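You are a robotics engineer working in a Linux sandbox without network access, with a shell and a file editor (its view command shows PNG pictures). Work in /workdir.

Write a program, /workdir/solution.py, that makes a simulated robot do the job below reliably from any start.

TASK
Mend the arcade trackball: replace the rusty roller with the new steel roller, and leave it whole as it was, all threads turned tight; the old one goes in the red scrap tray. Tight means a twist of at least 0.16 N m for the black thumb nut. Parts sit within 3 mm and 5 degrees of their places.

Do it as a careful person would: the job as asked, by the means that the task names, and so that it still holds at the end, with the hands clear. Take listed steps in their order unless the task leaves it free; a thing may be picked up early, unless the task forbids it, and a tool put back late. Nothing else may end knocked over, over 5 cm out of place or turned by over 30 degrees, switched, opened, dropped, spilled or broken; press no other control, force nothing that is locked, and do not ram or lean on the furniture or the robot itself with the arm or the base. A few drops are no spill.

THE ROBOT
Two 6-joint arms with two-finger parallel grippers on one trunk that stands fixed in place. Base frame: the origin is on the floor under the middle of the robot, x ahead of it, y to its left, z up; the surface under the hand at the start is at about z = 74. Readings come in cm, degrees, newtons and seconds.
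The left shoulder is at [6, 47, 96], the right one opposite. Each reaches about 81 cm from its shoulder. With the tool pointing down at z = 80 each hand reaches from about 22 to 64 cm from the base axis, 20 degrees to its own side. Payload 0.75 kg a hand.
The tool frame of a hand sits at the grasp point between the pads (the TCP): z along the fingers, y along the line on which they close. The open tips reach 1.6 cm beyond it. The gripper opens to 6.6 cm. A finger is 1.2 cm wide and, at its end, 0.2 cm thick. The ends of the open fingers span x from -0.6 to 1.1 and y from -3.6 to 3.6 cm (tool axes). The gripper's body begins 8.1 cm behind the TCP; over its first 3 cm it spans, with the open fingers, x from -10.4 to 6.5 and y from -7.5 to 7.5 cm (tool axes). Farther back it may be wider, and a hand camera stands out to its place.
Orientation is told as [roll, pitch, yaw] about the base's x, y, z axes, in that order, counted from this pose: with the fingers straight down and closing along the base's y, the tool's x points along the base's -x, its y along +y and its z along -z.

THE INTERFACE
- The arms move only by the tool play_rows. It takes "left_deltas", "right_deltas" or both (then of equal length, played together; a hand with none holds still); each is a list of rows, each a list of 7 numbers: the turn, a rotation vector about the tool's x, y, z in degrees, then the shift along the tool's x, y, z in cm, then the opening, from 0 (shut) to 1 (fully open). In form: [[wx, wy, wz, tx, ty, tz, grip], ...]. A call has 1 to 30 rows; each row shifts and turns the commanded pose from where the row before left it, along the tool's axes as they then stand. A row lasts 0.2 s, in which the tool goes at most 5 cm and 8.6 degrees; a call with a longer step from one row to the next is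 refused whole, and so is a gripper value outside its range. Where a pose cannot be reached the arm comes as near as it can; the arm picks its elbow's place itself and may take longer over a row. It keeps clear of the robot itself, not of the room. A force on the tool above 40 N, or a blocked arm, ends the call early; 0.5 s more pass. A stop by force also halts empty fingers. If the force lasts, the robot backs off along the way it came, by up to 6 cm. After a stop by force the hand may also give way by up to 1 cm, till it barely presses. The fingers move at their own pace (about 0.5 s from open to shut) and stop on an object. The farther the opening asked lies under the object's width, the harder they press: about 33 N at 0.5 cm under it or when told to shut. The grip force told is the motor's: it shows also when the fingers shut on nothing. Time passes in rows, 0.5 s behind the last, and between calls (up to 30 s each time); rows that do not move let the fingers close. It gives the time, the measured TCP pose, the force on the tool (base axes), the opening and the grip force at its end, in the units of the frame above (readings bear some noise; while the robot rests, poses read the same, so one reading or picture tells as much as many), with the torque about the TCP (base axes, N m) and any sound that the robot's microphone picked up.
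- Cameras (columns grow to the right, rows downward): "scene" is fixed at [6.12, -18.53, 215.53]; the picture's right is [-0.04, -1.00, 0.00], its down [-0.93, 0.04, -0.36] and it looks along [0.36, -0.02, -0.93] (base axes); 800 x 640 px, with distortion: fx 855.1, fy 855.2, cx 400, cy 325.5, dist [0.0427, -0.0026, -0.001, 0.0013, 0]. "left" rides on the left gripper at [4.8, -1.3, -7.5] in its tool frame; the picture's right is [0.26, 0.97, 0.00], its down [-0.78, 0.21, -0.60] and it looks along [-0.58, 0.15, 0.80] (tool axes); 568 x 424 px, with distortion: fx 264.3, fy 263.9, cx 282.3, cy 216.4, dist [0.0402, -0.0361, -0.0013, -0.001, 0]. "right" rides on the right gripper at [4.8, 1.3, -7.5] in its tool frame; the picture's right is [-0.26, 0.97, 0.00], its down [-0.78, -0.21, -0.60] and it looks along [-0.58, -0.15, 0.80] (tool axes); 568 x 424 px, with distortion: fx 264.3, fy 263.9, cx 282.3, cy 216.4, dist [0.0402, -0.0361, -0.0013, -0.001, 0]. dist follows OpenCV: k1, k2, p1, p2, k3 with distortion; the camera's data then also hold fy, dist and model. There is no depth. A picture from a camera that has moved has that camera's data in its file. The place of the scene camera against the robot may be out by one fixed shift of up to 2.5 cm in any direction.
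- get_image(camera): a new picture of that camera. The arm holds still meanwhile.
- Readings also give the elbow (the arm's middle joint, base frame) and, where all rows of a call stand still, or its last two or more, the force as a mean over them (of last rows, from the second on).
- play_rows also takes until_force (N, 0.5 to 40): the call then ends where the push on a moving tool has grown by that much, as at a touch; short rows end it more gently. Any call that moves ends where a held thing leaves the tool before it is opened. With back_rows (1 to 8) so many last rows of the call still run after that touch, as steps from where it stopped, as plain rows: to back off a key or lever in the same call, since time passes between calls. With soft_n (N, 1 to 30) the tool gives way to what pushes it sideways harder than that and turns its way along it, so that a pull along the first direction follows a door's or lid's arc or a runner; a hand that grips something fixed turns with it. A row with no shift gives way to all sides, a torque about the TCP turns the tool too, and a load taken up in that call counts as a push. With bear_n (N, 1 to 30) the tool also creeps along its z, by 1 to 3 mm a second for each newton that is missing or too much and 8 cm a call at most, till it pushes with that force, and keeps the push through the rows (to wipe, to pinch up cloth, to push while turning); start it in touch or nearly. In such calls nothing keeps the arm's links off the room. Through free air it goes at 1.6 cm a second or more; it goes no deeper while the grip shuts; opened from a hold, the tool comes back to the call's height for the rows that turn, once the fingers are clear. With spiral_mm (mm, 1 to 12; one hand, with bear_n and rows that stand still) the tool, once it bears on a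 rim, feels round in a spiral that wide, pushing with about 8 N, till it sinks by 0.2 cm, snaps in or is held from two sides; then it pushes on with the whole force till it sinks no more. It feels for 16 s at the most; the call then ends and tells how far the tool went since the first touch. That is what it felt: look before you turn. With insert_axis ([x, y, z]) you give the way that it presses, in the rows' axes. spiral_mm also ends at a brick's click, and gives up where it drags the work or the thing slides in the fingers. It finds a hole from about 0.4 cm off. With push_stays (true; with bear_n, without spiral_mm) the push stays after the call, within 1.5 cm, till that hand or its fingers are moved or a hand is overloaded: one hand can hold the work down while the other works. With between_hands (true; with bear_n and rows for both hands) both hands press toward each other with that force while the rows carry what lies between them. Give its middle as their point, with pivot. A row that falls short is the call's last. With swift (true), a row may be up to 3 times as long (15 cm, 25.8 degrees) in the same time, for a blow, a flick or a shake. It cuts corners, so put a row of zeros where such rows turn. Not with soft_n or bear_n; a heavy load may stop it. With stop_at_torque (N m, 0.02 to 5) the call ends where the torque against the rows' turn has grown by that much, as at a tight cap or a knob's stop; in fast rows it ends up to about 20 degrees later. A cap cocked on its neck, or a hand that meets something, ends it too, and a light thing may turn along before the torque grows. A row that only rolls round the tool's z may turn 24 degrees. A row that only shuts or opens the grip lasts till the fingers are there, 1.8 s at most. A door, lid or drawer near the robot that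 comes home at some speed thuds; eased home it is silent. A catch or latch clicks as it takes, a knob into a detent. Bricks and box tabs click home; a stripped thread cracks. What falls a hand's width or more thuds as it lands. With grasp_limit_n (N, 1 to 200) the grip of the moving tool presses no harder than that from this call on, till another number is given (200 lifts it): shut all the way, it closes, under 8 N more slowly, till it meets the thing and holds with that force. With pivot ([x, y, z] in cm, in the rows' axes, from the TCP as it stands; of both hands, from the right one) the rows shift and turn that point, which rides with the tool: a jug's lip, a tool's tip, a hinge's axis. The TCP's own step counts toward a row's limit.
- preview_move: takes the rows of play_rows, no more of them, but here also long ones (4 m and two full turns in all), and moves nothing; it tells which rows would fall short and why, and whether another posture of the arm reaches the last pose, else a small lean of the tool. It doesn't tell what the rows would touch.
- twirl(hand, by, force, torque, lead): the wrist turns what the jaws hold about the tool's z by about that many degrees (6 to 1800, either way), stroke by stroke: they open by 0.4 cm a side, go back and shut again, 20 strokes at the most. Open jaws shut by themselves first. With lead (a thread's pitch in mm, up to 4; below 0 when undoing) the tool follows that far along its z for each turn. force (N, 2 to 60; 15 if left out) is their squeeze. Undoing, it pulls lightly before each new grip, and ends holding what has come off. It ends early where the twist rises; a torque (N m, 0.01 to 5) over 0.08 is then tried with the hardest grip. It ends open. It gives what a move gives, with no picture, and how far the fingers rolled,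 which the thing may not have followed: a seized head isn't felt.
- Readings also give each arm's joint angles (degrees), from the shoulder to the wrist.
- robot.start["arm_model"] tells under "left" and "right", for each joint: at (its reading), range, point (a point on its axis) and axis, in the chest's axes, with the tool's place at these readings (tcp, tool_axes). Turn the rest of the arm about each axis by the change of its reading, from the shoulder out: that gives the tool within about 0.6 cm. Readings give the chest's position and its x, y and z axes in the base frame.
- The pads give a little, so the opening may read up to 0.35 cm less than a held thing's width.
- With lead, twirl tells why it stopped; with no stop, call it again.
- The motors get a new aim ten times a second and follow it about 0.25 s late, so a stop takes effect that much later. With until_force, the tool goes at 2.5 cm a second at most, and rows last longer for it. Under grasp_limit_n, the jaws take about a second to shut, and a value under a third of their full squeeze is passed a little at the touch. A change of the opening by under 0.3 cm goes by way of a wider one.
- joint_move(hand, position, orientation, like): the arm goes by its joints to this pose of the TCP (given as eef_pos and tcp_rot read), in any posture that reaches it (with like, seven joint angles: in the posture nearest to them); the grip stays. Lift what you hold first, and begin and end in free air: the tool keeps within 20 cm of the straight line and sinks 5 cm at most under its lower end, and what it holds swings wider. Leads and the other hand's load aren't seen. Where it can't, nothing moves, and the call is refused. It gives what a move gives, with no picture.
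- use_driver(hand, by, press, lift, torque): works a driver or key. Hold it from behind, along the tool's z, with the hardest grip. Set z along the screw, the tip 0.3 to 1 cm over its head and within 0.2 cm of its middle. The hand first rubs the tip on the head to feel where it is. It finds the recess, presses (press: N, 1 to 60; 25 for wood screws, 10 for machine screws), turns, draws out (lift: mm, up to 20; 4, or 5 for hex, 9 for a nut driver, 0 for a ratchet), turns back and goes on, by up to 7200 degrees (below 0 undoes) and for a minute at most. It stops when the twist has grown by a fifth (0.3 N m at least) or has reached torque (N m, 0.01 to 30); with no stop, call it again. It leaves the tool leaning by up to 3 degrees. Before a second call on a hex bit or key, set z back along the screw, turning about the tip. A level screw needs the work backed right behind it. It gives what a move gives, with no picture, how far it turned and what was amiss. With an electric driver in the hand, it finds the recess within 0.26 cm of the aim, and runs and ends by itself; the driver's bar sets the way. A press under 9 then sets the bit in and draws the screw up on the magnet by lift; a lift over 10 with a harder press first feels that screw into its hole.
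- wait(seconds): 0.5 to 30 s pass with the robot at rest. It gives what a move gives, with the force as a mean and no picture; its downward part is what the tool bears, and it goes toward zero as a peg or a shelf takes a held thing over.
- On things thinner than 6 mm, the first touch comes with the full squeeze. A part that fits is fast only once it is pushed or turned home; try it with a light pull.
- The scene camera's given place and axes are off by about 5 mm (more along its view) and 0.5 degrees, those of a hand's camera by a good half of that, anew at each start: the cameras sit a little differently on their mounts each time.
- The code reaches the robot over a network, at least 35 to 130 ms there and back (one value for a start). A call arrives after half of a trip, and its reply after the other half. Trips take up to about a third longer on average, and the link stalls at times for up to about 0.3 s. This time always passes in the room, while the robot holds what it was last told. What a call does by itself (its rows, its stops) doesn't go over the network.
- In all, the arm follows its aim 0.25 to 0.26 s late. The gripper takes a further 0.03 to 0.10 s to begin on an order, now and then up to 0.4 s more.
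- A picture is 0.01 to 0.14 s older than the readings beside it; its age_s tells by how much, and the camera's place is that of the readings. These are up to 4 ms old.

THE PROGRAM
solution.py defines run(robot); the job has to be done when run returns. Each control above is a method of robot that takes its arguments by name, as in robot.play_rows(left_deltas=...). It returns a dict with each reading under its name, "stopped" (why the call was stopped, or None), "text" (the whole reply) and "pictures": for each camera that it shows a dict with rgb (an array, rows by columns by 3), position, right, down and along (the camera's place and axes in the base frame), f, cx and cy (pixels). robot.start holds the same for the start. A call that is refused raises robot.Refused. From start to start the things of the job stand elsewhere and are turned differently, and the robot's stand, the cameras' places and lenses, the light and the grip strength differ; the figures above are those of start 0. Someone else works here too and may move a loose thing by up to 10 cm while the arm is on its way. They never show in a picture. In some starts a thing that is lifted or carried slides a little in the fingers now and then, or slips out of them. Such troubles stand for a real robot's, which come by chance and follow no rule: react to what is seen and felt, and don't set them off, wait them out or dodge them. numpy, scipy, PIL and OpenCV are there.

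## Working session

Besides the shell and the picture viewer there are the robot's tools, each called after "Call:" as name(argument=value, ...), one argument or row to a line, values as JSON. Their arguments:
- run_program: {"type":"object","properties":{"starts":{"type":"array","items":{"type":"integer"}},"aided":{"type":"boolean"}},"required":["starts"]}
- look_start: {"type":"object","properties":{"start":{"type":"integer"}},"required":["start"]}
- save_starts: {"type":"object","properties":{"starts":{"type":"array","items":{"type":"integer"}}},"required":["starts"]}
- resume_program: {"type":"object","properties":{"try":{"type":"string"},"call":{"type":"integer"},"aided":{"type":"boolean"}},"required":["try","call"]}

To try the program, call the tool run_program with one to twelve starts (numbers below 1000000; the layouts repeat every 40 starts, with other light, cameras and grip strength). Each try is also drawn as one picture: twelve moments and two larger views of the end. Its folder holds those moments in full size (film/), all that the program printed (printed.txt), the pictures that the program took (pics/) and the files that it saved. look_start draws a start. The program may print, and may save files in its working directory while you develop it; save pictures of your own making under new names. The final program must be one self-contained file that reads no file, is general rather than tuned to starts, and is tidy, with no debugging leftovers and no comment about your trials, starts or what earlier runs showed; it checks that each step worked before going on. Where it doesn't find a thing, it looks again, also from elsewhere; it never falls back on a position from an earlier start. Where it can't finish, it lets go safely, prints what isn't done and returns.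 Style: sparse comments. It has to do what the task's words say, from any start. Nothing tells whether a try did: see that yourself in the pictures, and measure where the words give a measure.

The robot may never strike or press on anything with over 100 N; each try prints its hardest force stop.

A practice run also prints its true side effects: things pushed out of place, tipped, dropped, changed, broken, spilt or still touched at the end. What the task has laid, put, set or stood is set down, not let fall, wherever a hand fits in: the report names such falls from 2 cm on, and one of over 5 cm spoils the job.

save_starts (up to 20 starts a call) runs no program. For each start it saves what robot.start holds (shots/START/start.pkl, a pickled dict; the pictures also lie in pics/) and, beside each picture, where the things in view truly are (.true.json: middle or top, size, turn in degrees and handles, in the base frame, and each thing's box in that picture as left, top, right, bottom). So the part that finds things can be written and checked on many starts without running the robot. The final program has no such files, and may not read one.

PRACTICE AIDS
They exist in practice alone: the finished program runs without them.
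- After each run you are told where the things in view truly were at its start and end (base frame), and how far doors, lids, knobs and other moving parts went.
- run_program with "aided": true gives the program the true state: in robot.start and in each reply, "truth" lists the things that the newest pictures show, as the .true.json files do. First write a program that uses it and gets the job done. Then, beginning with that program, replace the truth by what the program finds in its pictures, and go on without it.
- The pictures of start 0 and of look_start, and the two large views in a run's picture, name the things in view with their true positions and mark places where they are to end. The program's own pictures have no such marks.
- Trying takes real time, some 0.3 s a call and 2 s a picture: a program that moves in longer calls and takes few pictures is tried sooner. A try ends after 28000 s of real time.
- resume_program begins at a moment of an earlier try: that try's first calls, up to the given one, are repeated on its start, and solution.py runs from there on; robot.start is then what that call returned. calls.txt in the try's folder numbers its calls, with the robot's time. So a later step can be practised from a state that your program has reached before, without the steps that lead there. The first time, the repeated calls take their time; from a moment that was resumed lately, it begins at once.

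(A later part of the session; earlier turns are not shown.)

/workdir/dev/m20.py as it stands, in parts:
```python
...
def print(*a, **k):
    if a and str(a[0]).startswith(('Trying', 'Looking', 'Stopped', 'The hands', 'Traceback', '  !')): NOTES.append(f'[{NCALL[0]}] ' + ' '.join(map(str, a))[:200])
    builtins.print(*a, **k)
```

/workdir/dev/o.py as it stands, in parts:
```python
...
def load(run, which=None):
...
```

```bash
cd /workdir && cat dev/o.py dev/refind.py dev/m20.py dev/drop.py dev/hooks.py dev/mk.py dev/ed.py; tail -5 dev/m22.py
```

```text
import glob, pickle, sys, time
for _f in sorted(glob.glob('/workdir/src/[a-z]_*.py')): exec(compile(open(_f).read(), _f, 'exec'))
np.set_printoptions(precision=2, suppress=True, linewidth=200)
def load(run, which=None):
    L = pickle.load(open(sorted(glob.glob(f'/workdir/runs/{run}*/log.pkl'), key=len)[0], 'rb'))
    views = []
    for i, d in enumerate(L['views']):
        if which is not None and not (which(i, d) if callable(which) else i in which): continue
        v = View(dict(d['lens'], rgb=cv2.imdecode(d['png'], 1)))
        v.T, v.q, v.width, v.truth, v.n, v.tag, v.i, v.notes = d['T'], d['q'], d['width'], d['truth'], d['n'], d['tag'], i, d.get('notes')
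        v.run = run; v.blind = cv2.imdecode(d['blind'], 0); v.hand = d.get('hand'); v.side = d.get('side')
        views.append(v)
    load.L = L
    return views
def ortho(v, origin, u, w, ur, wr, s=60, T=np.eye(4), grid=True):
    """picture of the plane origin + a*u + b*w; a to the right, b up"""
    a, b = np.meshgrid(np.arange(ur[0], ur[1], 1 / s), np.arange(wr[1], wr[0], -1 / s))
    px = v.project(apply(T, np.array(origin, float) + a[..., None] * u + b[..., None] * w)).astype(np.float32)
    im = cv2.remap(v.rgb, px, None, cv2.INTER_CUBIC)
    im = (255 * (im / 255) ** .6).astype(np.uint8)[..., ::-1].copy()
    if grid:
        for k in range(int(np.ceil(ur[0])), int(ur[1]) + 1):
            for m in range(int(np.ceil(wr[0])), int(wr[1]) + 1):
                cv2.drawMarker(im, (int((k - ur[0]) * s), int((wr[1] - m) * s)), (0, 255, 0), 0, 5)
            cv2.putText(im, str(k), (int((k - ur[0]) * s) - 5, 12), 0, .4, (255, 0, 255))
        for m in range(int(np.ceil(wr[0])), int(wr[1]) + 1): cv2.putText(im, str(m), (2, int((wr[1] - m) * s) + 4), 0, .4, (255, 0, 255))
    return im
def tile(ims, cols, name='m'):
    h, w = max(i.shape[0] for i in ims), max(i.shape[1] for i in ims)
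    out = np.zeros(((len(ims) + cols - 1) // cols * h, cols * w, 3), np.uint8)
    for k, i in enumerate(ims): out[k // cols * h:k // cols * h + i.shape[0], k % cols * w:k % cols * w + i.shape[1]] = i
    cv2.imwrite(f'/workdir/pics/{name}.png', out)
def big(v, s=1.5, gamma=.7):
    im = cv2.resize((255 * (v.rgb / 255) ** gamma).astype(np.uint8)[..., ::-1], None, fx=s, fy=s, interpolation=cv2.INTER_CUBIC)
    cv2.putText(im, f'{getattr(v, "i", "")} n{getattr(v, "n", "")} {getattr(v, "tag", "")}', (3, 14), 0, .5, (255, 0, 255))
    return im
def dots(im, px, s, col=(0, 255, 0), r=1):
    for p in np.clip(np.reshape(px, (-1, 2)), -999, 9999): cv2.circle(im, tuple((((p + .5) * s - .5) * 8).astype(int).tolist()), int(r * 8), col, -1, cv2.LINE_AA, 3)
    return im
def tri(*obs):
    A, b = np.zeros((3, 3)), np.zeros(3)
    for v, px in obs:
        o = v.T[:3, 3]; d = unit(v.at_height(px, -50) - o); M = np.eye(3) - np.outer(d, d); A += M; b += M @ o
    return np.linalg.solve(A, b)
exec('NAMES =' + open('/workdir/dev/dbg.py').read().split('NAMES =')[1].split('_place =')[0])
def crop(v, p, half=70, s=2.5, px=(), gamma=.8):
    im = big(v, s, gamma)
    for q, col in px: dots(im, q, s, col)
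    c = np.clip(v.project(p), half, np.array(v.rgb.shape[1::-1]) - half)
    x, y = ((c - half) * s).astype(int); im = im[y:y + int(2 * half * s), x:x + int(2 * half * s)].copy()
    cv2.putText(im, f'{getattr(v, "run", "")} {v.i}', (3, 14), 0, .5, (255, 0, 255))
    return im

THINGS = {t.name: t for t in (Tray(), Ring(), Housing(), Cover(), Ball(), Nut(), Roller('rusty roller', 'rust'), Roller('new roller', 'steel'), Roller('sound roller', 'steel'))}
def bodies_of(v): return [(THINGS[n].shapes, T) for n, T in v.notes.items() if n != 'load' and T is not None]
def overlay(v, name, T=None, s=1.5, reach=3, im=None):
    th = THINGS[name]; T = v.notes[name] if T is None else T
    im = big(v, s) if im is None else im
    dots(im, v.project(apply(T, v.outline(th.shapes, T, bodies_of(v))[0])), s, (0, 0, 255), 1.3)
    return dots(im, v.edges(th.shapes, T, reach, bodies_of(v))[1], s, (0, 255, 0), 1.1)
import json
def shot(n, cam='scene'):
    s = pickle.load(open(f'/workdir/shots/{n}/start.pkl', 'rb'))
    v = View(s['pictures'][cam]); v.i = n; v.run = cam
    v.truth = {t['name']: t for f in glob.glob(f'/workdir/shots/{n}/pics/*true.json') for t in json.load(open(f))['things'] if 'centre' in t}
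    b = v.truth['blue work board']['centre']; v.origin = np.array([b[0] - 7.5, b[1], 74.8])
    return v
exec(open('/workdir/dev/o.py').read())
import types
def job_at(v, L):
    J = Job(types.SimpleNamespace(start=L['start'])); J.board.pose = flat((7.5, 0, 0))
    for t in J.things: t.pose = v.notes[t.name]
    return J
def refind(run, n, name, show=True):
    vs = load(run, lambda i, d: n - 8 <= d['n'] <= n and d['tag'] == 'inspect ' + name)
    J = job_at(vs[0], load.L); th = next(t for t in J.things if t.name == name); T = true_pose(name, vs[-1].truth)
    fits = [(score, *J.fit(th, vs, pose, th.freedom)) for score, pose in [(0.7, th.pose), *J.spot(th, vs, th.pose[:3, 3], 12)]]
    best = max(fits, key=lambda fit: fit[0] * fit[2] ** 2)
    print(run, n, *['%.2f/%.2f' % (f[0], f[2]) for f in fits], gap(best[1], T), vs[-1].truth[NAMES[name]]['tilt'])
    return vs, best[1]
if __name__ == '__main__':
    for s, n in ((36, 418), (28, 461), (33, 480), (10, 360), (9, 440), (26, 484), (38, 442)): refind(f'040_start{s}', n, 'cover')

import time, traceback, zlib
_run = run
_steps = Job.steps
T0 = time.time()
def snapshot(job, k):
    d = dict(poses={t.name: t.pose for t in job.things + [job.board]}, bare=np.packbits(job.chart.bare), job={n: getattr(job, n) for n in ('turns', 'empty_seat', 'scene_camera')},
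             arms={a.side: {n: v for n, v in vars(a).items() if n not in ('robot', 'reply', 'load')} for a in job.arms},
             assembly=[t.name for t in job.assembly], working=job.working and job.working.side, truth=dict(TRUTH), n=NCALL[0], k=k)
    open(f'state_{k}_{NCALL[0]}.bin', 'wb').write(zlib.compress(pickle.dumps(d)))
def steps(job):
    def timed(k, f):
        f(); P('t %.0f sim %.0f' % (time.time() - T0, job.right.reply['time'])); snapshot(job, k + 1)
    return [(n, lambda k=k, f=f: timed(k, f)) for k, (n, f) in enumerate(_steps(job))][STEPS]
STEPS = slice(None)
Job.steps = steps
def run(robot):
    robot = Spy(robot)
    try: _run(robot)
    except Exception: print(traceback.format_exc()[-900:])
    dump(JOB[0].arms)
    print(' ' * 1500); print(*[n for n in NOTES if 'was dropped' not in n], sep='\n'); verdict()
    print('calls', NCALL[0], 'pics', len(LOG), 'real %.0f cpu %.0f' % (time.time() - T0, time.process_time()), 'sim', JOB[0].right.reply['time'])
NOTES = []
import builtins
def print(*a, **k):
    if a and str(a[0]).startswith(('Trying', 'Looking', 'Stopped', 'The hands', 'Traceback', '  !')): NOTES.append(f'[{NCALL[0]}] ' + ' '.join(map(str, a))[:200])
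    builtins.print(*a, **k)

import resource
DROP = dict(armed=None, done=set(), rng=None, rows=0)
def key(): return (JOB[0].held.name, len([n for n in DONE]))
DONE = []
def arm_drop(job, arm, *a):
    if DROP['rng'] is None: DROP['rng'] = np.random.default_rng(int(abs(job.right.errors[3]) * 1000) + SALT)
    k = key()
    if k not in DROP['done'] and DROP['rng'].random() < CHANCE.get(k[0], 0):
        DROP['armed'] = 'early' if DROP['rng'].random() < EARLY else 'late'
    DROP['done'].add(k)
wrap_method(Bench, 'hover', None, arm_drop)
_drive = Arm.drive
def drive(self, path, *a, **k):
    if not (DROP['armed'] and self.load and len(path) > 3):
        return _drive(self, path, *a, **k)
    when, DROP['armed'] = DROP['armed'], None
    i = int(DROP['rng'].integers(0, 3) if when == 'early' else DROP['rng'].integers(3, len(path)))
    thing, self.load = self.load, None
    play, tail, grip = self.robot.r.play_rows, len(path[i:i + 2]) + 1, min((self.width + .6) / 6.6, 1)
    if i > 26: _drive(self, path[:i - 8]); path = path[i - 8:]; i = 8
    def dropping(**k):
        for row in k[self.side + '_deltas'][-tail:]: row[6] = grip
        self.robot.n += 1
        return play(**k)
    self.robot.play_rows = dropping
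    _drive(self, path[:i + 2])
    del self.robot.play_rows
    _drive(self, [], rest=3)
    thing.pose = self.pose @ self.hold
    print('  ! DROP', when, thing.name, thing.pose[:3, 3])
    snapshot(JOB[0], len(DONE) + 10)
    raise Mishap(f'the {thing.name} was dropped')
Arm.drive = drive
_snap = snapshot
def snapshot(job, k):
    if k < 10: DONE.append(k); P('rss', resource.getrusage(0).ru_maxrss // 1000)
    _snap(job, k)

def wrap_method(cls, name, after=None, before=None):
    f = getattr(cls, name)
    def g(self, *a, **k):
        old = TAG[0]
        if before: before(self, *a, **k)
        try: out = f(self, *a, **k)
        finally: TAG[0] = old
        if after: after(self, out, *a, **k)
        return out
    setattr(cls, name, g)
def err(thing, pose=None):
    T = true_pose(thing.name)
    if T is None: return ''
    P = thing.pose if pose is None else pose
    d = (P - T)[:3, 3]
    ang = '' if thing.name in ('ball', 'thumb nut', 'ball rest') else ' y%.0f' % wrap(heading(P[:3, 0]) - heading(T[:3, 0]))
    tilt = np.degrees(np.arcsin(P[2, 0])) if 'roller' in thing.name else np.degrees(np.arccos(min(P[2, 2], 1)))
    return f"err{d}{ang} t{tilt:.0f}/{TRUTH[NAMES[thing.name]]['tilt'] if thing.name in NAMES else ''}"
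SHARES = []
_fit = fit_part
def fit_part(*a, **k):
    out = _fit(*a, **k); SHARES.append(round(out[1], 2)); return out
def shares():
    s = ' '.join('%.2f' % x for x in SHARES); SHARES.clear(); return s
def tag(t):
    TAG[0] = t; SHARES.clear()
def P(*a): print(NCALL[0], *a)
def felt(arm): return f"w{arm.width} F{arm.reply[arm.side + '_contact_force']} tz{arm.reply[arm.side + '_wrist_torque'][2]}"
JOB = []
wrap_method(Bench, '__init__', lambda s, o, *a: JOB.append(s))
def notes(s, view):
    view.rec['notes'] = view.notes = {t.name: t.pose for t in JOB[0].things}; view.notes['load'] = s.load and s.load.name
wrap_method(Arm, 'look', notes)
wrap_method(Bench, 'scene', lambda s, v, *a: (v.rec.update(T=v.T), notes(s.right, v)))
wrap_method(Arm, 'fit_to_edges', lambda s, o, v, *a: len(v) > 3 and P('cal', s.side, '%.2f' % o))
wrap_method(Bench, 'inspect', lambda s, o, t, g: P('  inspect', t.name, shares(), o and (t.pose[:3, 3], err(t))), lambda s, t, g: tag('inspect ' + t.name))
wrap_method(Bench, 'track', lambda s, o, t, v: P('    track', t.name, shares(), err(t)), lambda s, t, v: SHARES.clear())
wrap_method(Bench, 'check_hold', lambda s, o, a, v: P('    hold', a.load.name, shares()[:4], gap(a.hold, HOLD[0]), err(a.load)), lambda s, a, v: (SHARES.clear(), HOLD.__setitem__(0, a.hold)))
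HOLD = [None]
wrap_method(Bench, 'choose', lambda s, o, t, *c: (t is not s.nut or len(c) > 1) and P('  choose', t.name, o[0].side, ['%.0f' % x.ravel()[sum(c).argmin()] for x in c], ['%.0f' % x.min() for x in c]))
wrap_method(Bench, 'reach_for', None, lambda s, a, t, *r: tag('reach ' + t.name))
wrap_method(Bench, 'pick', lambda s, o, a, t, h: P('  picked', t.name, felt(a), 'lean %.0f roll %.0f' % (norm(a.attitude(a.pose)[0]), a.attitude(a.pose)[1])))
wrap_method(Bench, 'hover', None, lambda s, a, *r: tag('hover ' + a.load.name))
wrap_method(Bench, 'release', None, lambda s, a, *r: a.load and P('  release', a.load.name, felt(a), a.load.pose[:3, 3]))
STROKES = []
def sw(s, o, *a, **k):
    if k.get('touching', True): STROKES.append('%d' % round(100 * s.arm.torque) + ('(%.2f %.2f %.2f F%.0f)' % (*((s.arm.pose @ s.arm.hold) - s.nut.pose)[:3, 3], s.arm.reply[s.arm.side + '_contact_force'][2]) if len(a) > 1 else ''))
wrap_method(Swivel, 'to', sw)
def nut_truth():
    N, C = true_pose('thumb nut'), true_pose('cover')
    return '' if N is None else f"nut{apply(inv(C @ Cover.nut_seat), N[:3, 3])} y{TRUTH['black thumb nut']['yaw']:.0f} t{TRUTH['black thumb nut']['tilt']} cover{gap(C, HOME)[2:5]}"
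def strokes(s, a, *r):
    if STROKES: P('  twist', *STROKES, 'turns %.2f' % s.turns, 'Fz', a.reply[a.side + '_contact_force'][2], nut_truth()); STROKES.clear()
wrap_method(Job, 'release', None, strokes)
FITS = []
wrap_method(Bench, 'fit', lambda s, o, t, v, *a: FITS.append((apply(inv(o[0]) @ v[0].hand, PINCH)[2], o[1], v[0].hand[2, 3], s.working.reply[s.working.side + '_contact_force'][2])))
wrap_method(Job, 'comes_free', lambda s, o, a: P('  pull', o, 'gap %.2f->%.2f share %.2f %.2f z %.2f->%.2f F %.0f->%.0f' % tuple(np.transpose(FITS[-2:]).ravel()), nut_truth()), strokes)
def verdict():
    H = true_pose('housing')
    if H is None: return
    J = JOB[0]
    print('END housing', gap(H, HOME)[2:5], *[f"{n} {gap(true_pose(n), H @ s)[2 if n in ('cover', 'new roller') else 3:]}" for n, s in (('new roller', Housing.roller_seats[0]), ('ball', Housing.ball_seat), ('cover', Housing.cover_seat), ('thumb nut', Housing.cover_seat @ Cover.nut_seat))])
import sys, glob, pickle, base64
main = sys.argv[1]
s = ''.join(open(f).read() for f in sorted(glob.glob('src/[a-z]_*.py'))) + open('dev/dbg.py').read() + open('dev/t1.py').read() + open('dev/hooks.py').read()
if len(sys.argv) > 2:
    L = pickle.load(open(sorted(glob.glob(f'runs/{sys.argv[2]}*/log.pkl'), key=len)[0], 'rb'))
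    st = dict(arms=L['arms'], model=L['start']['arm_model'], extra=L.get('extra'))
    s += f"\nimport base64\nSTATE = pickle.loads(base64.b64decode({base64.b64encode(pickle.dumps(st))!r}))\n"
    s += '''
def resume(robot):
    robot.start.setdefault('arm_model', STATE['model'])
    arms = Arm(robot, 'right'), Arm(robot, 'left')
    for a in arms:
        for k, v in STATE['arms'][a.side].items(): setattr(a, k, v)
        a.opening = 0 if robot.start[a.side + '_grasp_force'] > 3 else a.width
    return arms
'''
open('solution.py', 'w').write(s + open(f'dev/{main}.py').read())
def sub(f, a, b):
    s=open(f).read(); assert s.count(a)==1, (f,a,s.count(a)); open(f,'w').write(s.replace(a,b))
def between(f, a, b, new):
    s=open(f).read(); i=s.index(a); j=s.index(b,i+1) if b else len(s); open(f,'w').write(s[:i]+new+s[j:])
A,B,C,D,E,F=['/workdir/src/'+n+'.py' for n in 'a_geom b_parts c_vision d_arm e_bench f_job'.split()]
def snapshot(job, k):
    if k < 10: DONE.append(k); P('rss', resource.getrusage(0).ru_maxrss // 1000)
    _snap(job, k)
SALT, EARLY = 2, 0.6
CHANCE = {'thumb nut': .5, 'cover': .7, 'ball': 1, 'rusty roller': 1, 'new roller': 1}
```

```bash
cd /workdir && cat dev/dbg.py | head -80; echo ------; grep -v track runs/041_start2/printed.txt | sed -n '/take out the ball/,$p' | cut -c1-220 | head -70
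```

```text
# ---- dev only
import pickle
np.set_printoptions(precision=2, suppress=True, linewidth=200)
LOG = []
TAG = ['']
TRUTH = {}
def note_truth(r):
    for t in r.get('truth') or []:
        if 'centre' in t: TRUTH[t['name']] = t
class Spy:
    def __init__(self, robot):
        self.r = robot; self.start = robot.start; self.Refused = robot.Refused; self.n = 0; note_truth(robot.start)
    def __getattr__(self, name):
        def call(**k):
            out = getattr(self.r, name)(**k); self.n += 1; note_truth(out); NCALL[0] = self.n
            odd = [l for l in out['text'].split('\n') if not l.startswith(('time', 'left_', 'right_', 'chest', 'taken', 'head')) and 'joints allow' not in l and 'stops so far' not in l]
            if odd: print('  !', self.n, odd)
            return out
        return call
NCALL = [0]
_vinit = View.__init__
def _init(self, picture):
    _vinit(self, picture)
    self.rec = dict(tag=TAG[0], n=NCALL[0], lens={k: x for k, x in picture.items() if k != 'rgb'}, png=cv2.imencode('.png', self.rgb)[1], T=self.T, q=None, width=None, blind=cv2.imencode('.png', self.blind)[1], truth=dict(TRUTH))
    LOG.append(self.rec)
View.__init__ = _init
def dump(arms=(), extra=None):
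    pickle.dump(dict(views=LOG, extra=extra, arms={a.side: dict(base=a.base, errors=a.errors, mount=a.mount) for a in arms}, start={k: v for k, v in arms[0].robot.start.items() if k != 'pictures'}), open('log.pkl', 'wb'))

def tr(*names):
    return ' | '.join(f"{' '.join(n.split()[::len(n.split())-1 or 1])} {t['centre']} y{t['yaw']} t{t['tilt']}" for n, t in TRUTH.items() if any(k in n for k in names))

NAMES = {'scrap tray': 'red scrap tray', 'housing': 'arcade trackball housing', 'cover': 'cream trackball cover', 'ball': 'large yellow ball', 'thumb nut': 'black thumb nut', 'rusty roller': 'rusty roller', 'new roller': 'new steel roller'}
def true_pose(name, truth=None):
    truth = TRUTH if truth is None else truth
    if name == 'ball rest': return flat((9, -18.4, 0))
    if NAMES.get(name) not in truth or 'blue work board' not in truth: return None
    b = truth['blue work board']['centre']; O = np.array([b[0] - 7.5, b[1], 74.8])
    t = truth[NAMES[name]]; c = t['centre'] - O
    if 'roller' in name:
        tilt = 0 if c[2] > 1.4 else 5.2
        return flat(c, t['yaw']) @ frame(R=turn(Y * -tilt)) @ frame(X * -.3)
    if name == 'scrap tray': return flat(c * [1, 1, 0], t['yaw'] + 90)
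    if name == 'housing': return flat(c * [1, 1, 0], t['yaw'] + 90) @ frame(X * -.85)
    if name == 'cover': return flat(c, t['yaw'] + 90) @ frame((-.85, 0, .61))
    return flat(c)
_place = Arm.place_camera
def _pc(self, view):
    view.side, view.hand = self.side, self.pose_of(view.q)
    _place(self, view)
    view.rec.update(T=view.T, q=view.q, width=view.width, side=view.side, hand=view.hand, blind=cv2.imencode('.png', view.blind)[1])
    return view
Arm.place_camera = _pc
------
Done: take out the ball
551   inspect housing 0.87 0.87 0.87 0.88 0.06 0.06 0.07 0.06 (array([ 0.14, -0.03,  0.  ]), 'err[-0.01 -0.03  0.  ] y-0 t0/0')
551   choose rusty roller right ['1', '6'] ['1', '1']
566   picked rusty roller w1.27 F[0.5, -1.6, -3.9] tz0.04 lean 0 roll 46
  ! DROP late rusty roller [-5.31  1.86  7.  ]
Trying again, because the rusty roller was dropped.
588   inspect rusty roller 0.33 0.27 0.73 0.66 0.74 0.54 0.76 0.76 0.76 0.75 0.74 0.33 0.32 0.39 0.33 0.28 (array([-1.39, -0.99,  1.66]), 'err[-0.01 -0.08 -0.04] y1 t6/164')
598   inspect scrap tray 0.86 0.86 0.86 0.86 0.58 0.01 0.31 0.31 (array([ 1.52, 30.99,  0.  ]), 'err[ 0.02 -0.01  0.  ] y0 t0/0')
598   choose rusty roller right ['75', '2'] ['72', '1']
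Trying again, because the fingers missed the rusty roller.
622   inspect rusty roller 0.76 0.29 0.77 0.64 0.75 0.42 0.33 0.33 0.37 0.26 (array([-1.53, -0.44,  1.66]), 'err[-0.05 -0.02 -0.04] y0 t6/132')
632   inspect scrap tray 0.83 0.84 0.83 0.84 0.57 0.01 0.32 0.32 (array([ 1.51, 31.  ,  0.  ]), 'err[ 0.01 -0.    0.  ] y-0 t0/0')
632   choose rusty roller right ['86', '1'] ['85', '1']
Trying again, because the fingers missed the rusty roller.
656   inspect rusty roller 0.76 0.73 0.77 0.41 0.78 0.71 0.46 0.38 (array([-1.41, -0.39,  1.6 ]), 'err[-0.04 -0.07 -0.1 ] y-0 t5/128')
666   inspect scrap tray 0.78 0.77 0.77 0.76 0.60 0.00 0.33 0.09 (array([ 1.51, 30.99,  0.  ]), 'err[ 0.01 -0.01  0.  ] y-0 t0/0')
666   choose rusty roller right ['82', '1'] ['81', '1']
Trying again, because the fingers missed the rusty roller.
692   inspect rusty roller 0.68 0.68 0.69 0.58 0.69 0.38 0.37 0.33 0.38 0.32 (array([-1.42, -0.39,  1.69]), 'err[-0.04 -0.08 -0.01] y0 t6/127')
702   inspect scrap tray 0.73 0.73 0.74 0.73 0.58 0.01 0.32 0.09 (array([ 1.51, 30.97,  0.  ]), 'err[ 0.01 -0.03  0.  ] y-0 t0/0')
702   choose rusty roller right ['81', '1'] ['81', '1']
Trying again, because the fingers missed the rusty roller.
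726   inspect rusty roller 0.74 0.69 0.69 0.47 0.73 0.66 0.41 0.35 0.39 0.31 (array([-1.29, -0.38,  1.7 ]), 'err[-0.11 -0.07  0.  ] y-0 t6/127')
736   inspect scrap tray 0.85 0.85 0.85 0.85 0.57 0.01 0.32 0.32 (array([ 1.52, 31.  ,  0.  ]), 'err[0.02 0.   0.  ] y0 t0/0')
736   choose rusty roller right ['83', '3'] ['79', '1']
Trying again, because the fingers missed the rusty roller.
760   inspect rusty roller 0.72 0.75 0.74 0.44 0.76 0.61 0.37 0.36 0.44 0.27 (array([-1.16, -0.31,  1.67]), 'err[-0.08 -0.1  -0.03] y-0 t7/127')
770   inspect scrap tray 0.86 0.86 0.86 0.85 0.57 0.01 0.32 0.09 (array([ 1.51, 31.  ,  0.  ]), 'err[ 0.01 -0.    0.  ] y0 t0/0')
770   choose rusty roller right ['79', '6'] ['79', '1']
794   picked rusty roller w1.27 F[1.6, -1.2, -2.7] tz-0.06 lean 5 roll 158
797     hold rusty roller 0.68 [-0.   -1.16  0.01  0.03 -0.06 -0.04] err[0.02 0.03 0.07] y-1 t4/123
806     hold rusty roller 0.62 [ 0.01  0.23  0.04  0.   -0.01 -0.  ] err[-0.03  0.07  0.07] y-0 t6/123
817   release rusty roller w1.27 F[-4.7, -8.7, 4.3] tz-0.04 [-10.97   9.05   0.16]
829   inspect rusty roller 0.77 0.74 0.79 0.81 0.76 0.43 0.39 0.38 (array([-11.22,   9.04,   0.02]), 'err[ 0.07  0.04 -0.06] y0 t5/142')
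Stopped, because 7 tries failed. Not done: put the rusty roller in the scrap tray; seat the new roller; seat the ball; seat the cover; screw the thumb nut tight
                                                                                                                                                                                                                            
[323]   ! DROP late thumb nut [  5.97 -11.05   4.69]
[457]   ! DROP early ball [ 1.25 -2.08  8.8 ]
[568]   ! DROP late rusty roller [-5.31  1.86  7.  ]
[611] Trying again, because the fingers missed the rusty roller.
[645] Trying again, because the fingers missed the rusty roller.
[681] Trying again, because the fingers missed the rusty roller.
[715] Trying again, because the fingers missed the rusty roller.
[749] Trying again, because the fingers missed the rusty roller.
[829] Stopped, because 7 tries failed. Not done: put the rusty roller in the scrap tray; seat the new roller; seat the ball; seat the cover; screw the thumb nut tight
END housing [0.   0.15 0.1 ] new roller [-110.91   -8.67   -6.41   -2.23] ball [  8.85 -18.6   -1.7 ] cover [  0.     8.9  -30.    -3.79] thumb nut [  0.35 -11.    -6.5 ]
calls 830 pics 152 real 1428 cpu 58 sim 1376.1
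```

```bash
cd /workdir && grep -v track runs/041_start72/printed.txt | sed -n '/take out the ball/,$p' | cut -c1-220 | head -50; echo -----; grep -v track runs/041_start26/printed.txt | sed -n '/seat the cover/,$p' | cut -c1-220 | tail -32
```

```text
Done: take out the ball
680   inspect thumb nut 0.00 0.00 0.67 0.69 0.50 0.25 0.41 0.32 0.77 0.73 0.74 0.75 0.37 0.38 0.58 0.49 (array([ 10.83, -15.76,   0.4 ]), 'err[-0.07 -0.06 -0.3 ] t1/180')
689   inspect housing 0.77 0.77 0.77 0.77 0.68 0.61 0.29 0.29 (array([ 0.47, -0.27,  0.  ]), 'err[ 0.02 -0.    0.  ] y-0 t0/0')
689   choose rusty roller right ['1', '6'] ['1', '1']
705   picked rusty roller w1.29 F[-0.9, 0.0, -3.3] tz-0.01 lean 0 roll 40
  ! DROP early rusty roller [-2.18 -1.63  6.15]
Trying again, because the rusty roller was dropped.
718   inspect rusty roller 0.36 0.32 0.54 0.44 0.56 0.62 0.45 0.40 0.57 0.59 0.62 0.47 None
771   inspect rusty roller 0.10 0.08 0.16 0.13 0.14 0.09 None
780   inspect rusty roller 0.05 0.05 0.29 0.14 0.15 0.12 None
789   inspect rusty roller 0.13 0.12 None
798   inspect rusty roller 0.27 0.16 0.15 0.13 0.15 0.17 0.12 0.04 0.16 0.11 None
Stopped, because the rusty roller was not found. Not done: put the rusty roller in the scrap tray; seat the new roller; seat the ball; seat the cover; screw the thumb nut tight
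                                                                                                                                                                                                                            
[389]   ! DROP early thumb nut [ 6.31 -1.73  9.89]
[482]   ! DROP late cover [  8.33 -27.7   12.08]
[577]   ! DROP late ball [  5.59 -10.86   9.31]
[707]   ! DROP early rusty roller [-2.18 -1.63  6.15]
[798] Stopped, because the rusty roller was not found. Not done: put the rusty roller in the scrap tray; seat the new roller; seat the ball; seat the cover; screw the thumb nut tight
END housing [-2.    0.45 -0.27] new roller [-74.95  -3.21 -21.05  -1.63] ball [  8.55 -18.23  -1.7 ] cover [ -1.     8.6  -29.69  -3.79] thumb nut [  4.85 -15.23  -6.5 ]
calls 799 pics 139 real 1433 cpu 42 sim 1283.0
-----
Done: seat the cover
1090   choose thumb nut right ['23', '20'] ['23', '1']
1105   picked thumb nut w2.38 F[2.1, 1.1, -3.4] tz-0.07 lean 15 roll 9
1108     hold thumb nut 0.88 [-0.08  1.81  0.02 -0.03 -0.03  0.  ] err[-0.02  0.04  0.02] t2/1
1115     hold thumb nut 0.88 [-0.07  0.04  0.03 -0.   -0.    0.01] err[ 0.05  0.03 -0.04] t0/4
1123   twist 3(0.03 0.02 0.08 F2) 3(0.07 -0.01 -0.04 F11) 0(0.08 0.00 -0.04 F10) -5(0.14 -0.01 -0.05 F12) turns 5.72 Fz 12.1 nut[0.05 0.   0.49] y44 t0 cover[0.   0.05 0.  ]
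1139   pull False gap 1.35->1.36 share 0.96 0.93 z 9.14->9.25 F 12->-9 nut[0.05 0.07 0.49] y44 t0 cover[-2.   -0.05 -0.17]
1183   twist -4 8 6 2 13 5 turns 4.49 Fz -3.3 nut[0.05 0.07 0.49] y52 t0 cover[-2.   -0.05 -0.17]
1236   twist 6 5 6 -1 7 3 turns 3.44 Fz 6.2 nut[ 0.05 -0.03  0.29] y46 t0 cover[-2.   -0.05 -0.17]
1295   twist 5 0 0 8 -3 5 turns 2.40 Fz 0.7 nut[-0.05  0.05  0.29] y40 t0 cover[-3.    0.05 -0.26]
1342   twist 0 -1 1 -3 1 6 turns 1.35 Fz 0.2 nut[-0.05  0.05  0.09] y23 t0 cover[-3.    0.05 -0.36]
1393   twist 2 4 2 3 1 2 turns 0.30 Fz 0.1 nut[ 0.05  0.05 -0.01] y21 t0 cover[-3.    0.05 -0.36]
1443   twist -5 10 0 15 19 18 turns 0.00 Fz -2.9 nut[ 0.06  0.04 -0.01] y-125 t0 cover[-4.    0.05 -0.34]
1470   twist 11 3 20 31 55 turns 0.00 Fz 6.9 nut[ 0.06  0.04 -0.01] y-128 t0 cover[-4.    0.05 -0.34]
1510   twist 12 9 15 14 17 17 22 22 22 25 25 21 23 28 turns 0.00 Fz 3.5 nut[ 0.06  0.04 -0.01] y-166 t0 cover[-4.    0.05 -0.34]
1521   inspect cover 0.85 0.86 0.86 0.86 0.22 0.07 (array([ 0.03, -0.38,  6.5 ]), 'err[-0.02 -0.04 -0.01] y-0 t0/0')
1521 t 2598 sim 2334
1521 rss 358
Done: screw the thumb nut tight
                                                                                                                                                                                                                            
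[486]   ! DROP late new roller [ -3.96 -17.96   5.01]
[565]   ! DROP late ball [ 1.53 -3.1   8.74]
[679]   ! DROP late rusty roller [-11.39   5.99   7.27]
[800]   ! DROP early new roller [ -4.11 -18.1    6.12]
[911]   ! DROP early ball [  9.14 -18.49   7.04]
[1008]   ! DROP early cover [  9.84 -29.99   7.15]
END housing [-4.    0.05 -0.34] new roller [-0.   -0.03 -0.04 -0.  ] ball [ 0.05  0.04 -0.  ] cover [0.   0.   0.   0.01] thumb nut [0.06 0.03 0.  ]
calls 1522 pics 220 real 2601 cpu 64 sim 2339.5
```

```bash
cd /workdir && ls runs/041_start26 | head -30; for r in runs/032_* runs/038_* runs/040_* runs/041_*; do echo $r; sed -n '/seat the cover/,$p' $r/printed.txt | grep 'twist' | grep 'turns 0.00\|turns -\|turns 0.[0-3]' | cut -c1-170; done
```

```text
calls.txt
film
film.png
log.pkl
pics
printed.txt
solution.py
state_13_486.bin
state_13_565.bin
state_14_679.bin
state_15_800.bin
state_16_911.bin
state_17_1008.bin
state_1_87.bin
state_2_411.bin
state_3_459.bin
state_4_635.bin
state_5_759.bin
state_6_875.bin
state_7_977.bin
state_8_1087.bin
state_9_1521.bin
runs/032_start0
1033   twist 5 9 -1 1 22 turns 0.00 Fz 2.3 nut[-0.05  0.04 -0.01] y-72 t0 cover[2.   0.45 0.07]
1051   twist 32 turns 0.00 Fz 1.4 nut[-0.05  0.04 -0.01] y-74 t0 cover[2.   0.45 0.07]
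1074   twist 36 turns 0.00 Fz 2.0 nut[-0.05  0.04 -0.01] y-76 t0 cover[2.   0.45 0.07]
runs/032_start37
991   twist 6 4 11 -3 1 20 turns 0.00 Fz 0.7 nut[-0.13  0.   -0.01] y-60 t0 cover[-5.    0.45 -0.53]
1013   twist 28 29 29 30 turns 0.00 Fz 0.7 nut[-0.03  0.01 -0.01] y-67 t0 cover[-5.    0.45 -0.53]
1038   twist 10 47 turns 0.00 Fz 1.1 nut[-0.13  0.   -0.01] y-73 t0 cover[-5.    0.45 -0.53]
runs/032_start5
1121   twist 5 4 0 3 2 turns 0.09 Fz 2.2 nut[ 0.09 -0.01 -0.01] y20 t0 cover[-7.    0.46 -0.9 ]
1155   twist 3 1 8 9 13 16 8 18 9 20 28 30 turns 0.09 Fz 4.8 nut[ 0.09 -0.01 -0.01] y-11 t0 cover[-7.    0.46 -0.9 ]
1186   twist 11 11 30 turns 0.09 Fz -2.5 nut[ 0.09 -0.01 -0.01] y-12 t0 cover[-7.    0.46 -0.9 ]
runs/032_start8
945   twist 7 22 21 turns 0.00 Fz 1.8 nut[-0.05  0.02 -0.01] y10 t0 cover[ 1.    0.45 -0.11]
965   twist 33 turns 0.00 Fz 3.0 nut[-0.05  0.02 -0.01] y8 t0 cover[ 1.    0.45 -0.11]
985   twist 34 turns 0.00 Fz -2.9 nut[-0.05  0.02 -0.01] y6 t0 cover[ 1.    0.45 -0.11]
runs/038_start13
1042   twist 4 20 21 14 turns -0.26 Fz 2.8 nut[-0.04  0.03 -0.01] y-116 t0 cover[-4.    0.25 -0.34]
1071   twist 26 34 turns -0.26 Fz 0.8 nut[-0.04  0.03 -0.01] y-119 t0 cover[-4.    0.25 -0.34]
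1093   twist 15 17 29 39 turns -0.26 Fz 2.4 nut[-0.04  0.03 -0.01] y-122 t0 cover[-4.    0.25 -0.34]
runs/038_start22
992   twist -4 2 5 6 turns 0.17 Fz 3.7 nut[ 0.05  0.   -0.01] y28 t0 cover[ 0.    0.05 -0.1 ]
1020   twist 9 9 19 17 24 24 28 35 turns 0.17 Fz -2.8 nut[ 0.05  0.   -0.01] y4 t0 cover[ 0.    0.05 -0.1 ]
1048   twist 38 turns 0.17 Fz -3.2 nut[ 0.05  0.   -0.01] y2 t0 cover[ 0.    0.05 -0.1 ]
runs/038_start23
1046   twist 3 4 0 3 1 2 turns 0.08 Fz 6.5 nut[-0.03  0.01 -0.01] y-36 t0 cover[-5.   -0.05 -0.53]
1076   twist 8 6 14 16 12 19 28 33 turns 0.08 Fz 4.2 nut[-0.03  0.01 -0.01] y-68 t0 cover[-5.   -0.05 -0.53]
1097   twist 30 turns 0.08 Fz 0.0 nut[-0.03  0.01 -0.01] y-70 t0 cover[-5.   -0.05 -0.53]
runs/038_start36
1017   twist 3 5 4 turns 0.28 Fz -0.2 nut[-0.05  0.   -0.01] y51 t0 cover[ 0.   -1.35 -0.3 ]
1060   twist 3 0 2 6 6 7 8 14 18 20 23 30 turns 0.28 Fz 0.6 nut[-0.05  0.   -0.01] y4 t0 cover[ 0.   -1.35 -0.3 ]
1089   twist 32 turns 0.28 Fz 2.7 nut[-0.05  0.   -0.01] y2 t0 cover[ 0.   -1.35 -0.3 ]
runs/038_start38
runs/038_start58
1042   twist 4 15 13 12 turns -0.59 Fz 1.3 nut[ 0.05 -0.03 -0.01] y-116 t0 cover[-2.   -0.05 -0.17]
1065   twist 19 31 turns -0.59 Fz -0.2 nut[ 0.05 -0.03 -0.01] y-118 t0 cover[-2.   -0.05 -0.17]
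1089   twist 9 32 turns -0.59 Fz -0.3 nut[ 0.05 -0.03 -0.01] y-118 t0 cover[-2.   -0.05 -0.17]
runs/038_start60
1148   twist 0 3 9 3 11 7 turns -0.56 Fz -2.2 nut[ 0.09  0.07 -0.01] y-114 t0 cover[-8.    0.76 -0.78]
1167   twist 21 32 turns -0.56 Fz -3.2 nut[ 0.09  0.07 -0.01] y-116 t0 cover[-8.    0.76 -0.78]
1193   twist 15 28 28 44 turns -0.56 Fz 1.7 nut[ 0.09  0.07 -0.01] y-122 t0 cover[-8.    0.76 -0.78]
runs/038_start72
runs/040_start10
runs/040_start26
runs/040_start28
runs/040_start33
runs/040_start36
runs/040_start38
1529   twist 0 -1 -1 5 2 turns 0.37 Fz 3.3 nut[ 0.07  0.02 -0.01] y8 t0 cover[-5.    0.35 -0.53]
1568   twist 10 5 8 4 14 turns -0.60 Fz 5.0 nut[ 0.07  0.02 -0.01] y-47 t0 cover[-5.    0.35 -0.63]
1590   twist 18 10 34 turns -0.60 Fz 0.2 nut[ 0.07  0.02 -0.01] y-47 t0 cover[-5.    0.35 -0.63]
1615   twist 14 16 13 27 48 turns -0.60 Fz 0.8 nut[ 0.07  0.02 -0.01] y-52 t0 cover[-5.    0.35 -0.63]
runs/040_start9
runs/041_start10
1192   twist 4 26 22 turns 0.00 Fz 0.6 nut[-0.05  0.02 -0.01] y2 t0 cover[ 1.    0.25 -0.21]
1218   twist 28 31 23 15 10 28 34 turns 0.00 Fz 3.1 nut[-0.05  0.02 -0.01] y-2 t0 cover[ 1.    0.25 -0.21]
1237   twist 40 turns 0.00 Fz -0.8 nut[-0.05  0.02 -0.01] y-4 t0 cover[ 1.    0.25 -0.21]
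runs/041_start2
runs/041_start26
1393   twist 2 4 2 3 1 2 turns 0.30 Fz 0.1 nut[ 0.05  0.05 -0.01] y21 t0 cover[-3.    0.05 -0.36]
1443   twist -5 10 0 15 19 18 turns 0.00 Fz -2.9 nut[ 0.06  0.04 -0.01] y-125 t0 cover[-4.    0.05 -0.34]
1470   twist 11 3 20 31 55 turns 0.00 Fz 6.9 nut[ 0.06  0.04 -0.01] y-128 t0 cover[-4.    0.05 -0.34]
1510   twist 12 9 15 14 17 17 22 22 22 25 25 21 23 28 turns 0.00 Fz 3.5 nut[ 0.06  0.04 -0.01] y-166 t0 cover[-4.    0.05 -0.34]
runs/041_start28
1429   twist 3 22 4 13 18 turns 0.00 Fz 0.7 nut[ 0.06  0.04 -0.01] y8 t0 cover[-4.    0.05 -0.54]
1456   twist 33 turns 0.00 Fz 4.4 nut[ 0.07 -0.06 -0.01] y6 t0 cover[-4.    0.05 -0.54]
1476   twist 31 46 turns 0.00 Fz 1.8 nut[ 0.07  0.02 -0.01] y-1 t0 cover[-5.    0.05 -0.53]
runs/041_start33
1337   twist 7 -1 2 0 5 19 turns 0.00 Fz -0.3 nut[ 0.15  0.06 -0.01] y-16 t0 cover[-3.   -0.05 -0.36]
1367   twist 11 20 12 11 12 12 15 14 17 19 26 21 19 22 20 20 turns 0.00 Fz 3.3 nut[ 0.06  0.04 -0.01] y-59 t0 cover[-4.   -0.05 -0.34]
1392   twist 40 turns 0.00 Fz 0.8 nut[ 0.06  0.04 -0.01] y-60 t0 cover[-4.   -0.05 -0.34]
1411   twist 36 turns 0.00 Fz 6.9 nut[ 0.06  0.04 -0.01] y-60 t0 cover[-4.   -0.05 -0.34]
runs/041_start36
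1321   twist 4 5 7 16 turns -0.06 Fz 7.7 nut[-0.05  0.02 -0.01] y-103 t0 cover[ 1.   -0.75 -0.41]
1341   twist 36 turns -0.06 Fz 6.7 nut[-0.05  0.02 -0.01] y-106 t0 cover[ 1.   -0.75 -0.41]
1358   twist 33 turns -0.06 Fz 1.1 nut[-0.05  0.02 -0.01] y-109 t0 cover[ 1.   -0.75 -0.41]
runs/041_start72
runs/041_start9
1447   twist 7 4 5 1 4 6 turns 0.19 Fz 0.2 nut[-0.02  0.08  0.09] y135 t0 cover[-7.    0.36 -0.7 ]
1491   twist 5 2 2 1 6 5 2 7 9 12 12 19 26 20 30 32 turns 0.19 Fz 0.4 nut[ 0.08  0.09 -0.01] y78 t0 cover[-7.    0.36 -0.7 ]
1515   twist 33 turns 0.19 Fz 2.0 nut[ 0.09 -0.01 -0.01] y77 t0 cover[-7.    0.36 -0.7 ]
```

```bash
cd /workdir && python3 - <<'E'
import pickle
L=pickle.load(open('runs/041_start26/log.pkl','rb'))
t=L['views'][-1]['truth']
for k,v in t.items(): print(k,v)
E
tail -60 runs/041_start26/calls.txt | cut -c1-150 | head -30
```

```text
new steel roller {'name': 'new steel roller', 'centre': [48.4, -11.0, 77.1], 'size': [5.6, 2.3, 2.3], 'yaw': -94.0, 'tilt': 143, 'foot_top_z': [75.5, 78.7]}
large yellow ball {'name': 'large yellow ball', 'centre': [51.1, -9.3, 79.6], 'size': [5.7, 5.7, 5.7], 'yaw': -93.0, 'tilt': 16, 'foot_top_z': [75.9, 83.3]}
cream trackball cover {'name': 'cream trackball cover', 'centre': [51.9, -9.4, 80.7], 'size': [11.0, 12.7, 4.2], 'yaw': -94.0, 'tilt': 0, 'foot_top_z': [78.6, 82.8]}
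black thumb nut {'name': 'black thumb nut', 'centre': [56.7, -9.7, 82.0], 'size': [2.6, 2.5, 1.4], 'yaw': -166.0, 'tilt': 0, 'foot_top_z': [81.3, 82.7]}
red scrap tray {'name': 'red scrap tray', 'centre': [52.5, 22.0, 76.0], 'size': [12.0, 10.0, 2.5], 'yaw': -90.0, 'tilt': 0, 'foot_top_z': [74.8, 77.3]}
arcade trackball housing {'name': 'arcade trackball housing', 'centre': [51.9, -9.4, 78.3], 'size': [11.6, 13.3, 7.1], 'yaw': -94.0, 'tilt': 0, 'foot_top_z': [74.8, 81.9]}
blue work board {'name': 'blue work board', 'centre': [58.5, -9.0, 75.4], 'size': [80.0, 30.0, 2.9], 'yaw': -90.0, 'tilt': 0, 'foot_top_z': [74.0, 76.9]}
red trackball ball {'name': 'red trackball ball', 'centre': [55.9, 48.5, 76.4], 'size': [3.4, 3.4, 3.4], 'yaw': -13.0, 'tilt': 0, 'foot_top_z': [74.7, 78.1]}
small white dish {'name': 'small white dish', 'centre': [55.9, 48.5, 75.0], 'size': [7.0, 6.8, 1.9], 'yaw': -13.0, 'tilt': 0, 'foot_top_z': [74.0, 75.9]}
keypad leaflet {'name': 'keypad leaflet', 'centre': [88.9, -4.0, 87.3], 'size': [42.0, 19.3, 26.5], 'yaw': -90.0, 'tilt': 0, 'foot_top_z': [74.0, 100.5]}
steel roller {'name': 'steel roller', 'centre': [53.1, -6.9, 77.1], 'size': [5.6, 2.3, 2.3], 'yaw': -4.0, 'tilt': 7, 'foot_top_z': [75.8, 78.4]}
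rusty roller {'name': 'rusty roller', 'centre': [52.4, 21.6, 76.1], 'size': [5.6, 2.3, 2.3], 'yaw': -90.0, 'tilt': 38, 'foot_top_z': [74.2, 78.0]}
trackball leaflet {'name': 'trackball leaflet', 'centre': [88.7, -47.1, 87.3], 'size': [42.0, 19.3, 26.5], 'yaw': -90.0, 'tilt': 0, 'foot_top_z': [74.0, 100.5]}
mailer leaflet {'name': 'mailer leaflet', 'centre': [88.9, 39.0, 87.3], 'size': [42.0, 19.3, 26.5], 'yaw': -90.0, 'tilt': 0, 'foot_top_z': [74.0, 100.5]}
1463 2263.3 s play_rows
1464 2265.1 s play_rows
1465 2266.5 s play_rows
1466 2267.5 s play_rows
1467 2268.6 s play_rows
1468 2269.5 s play_rows
1469 2270.5 s play_rows
1470 2271.5 s play_rows
1471 2272.9 s play_rows
1472 2274.7 s play_rows
1473 2276.5 s play_rows
1474 2277.5 s play_rows
1475 2277.6 s get_image
1476 2279.0 s play_rows
1477 2280.6 s play_rows
1478 2281.8 s play_rows
1479 2283.0 s play_rows
1480 2284.1 s play_rows
1481 2285.1 s play_rows
1482 2285.2 s get_image
1483 2286.4 s play_rows
1484 2288.2 s play_rows
1485 2289.4 s play_rows
1486 2290.6 s play_rows
1487 2291.8 s play_rows
1488 2292.9 s play_rows
1489 2294.1 s play_rows
1490 2295.3 s play_rows
1491 2296.5 s play_rows
1492 2297.7 s play_rows
```

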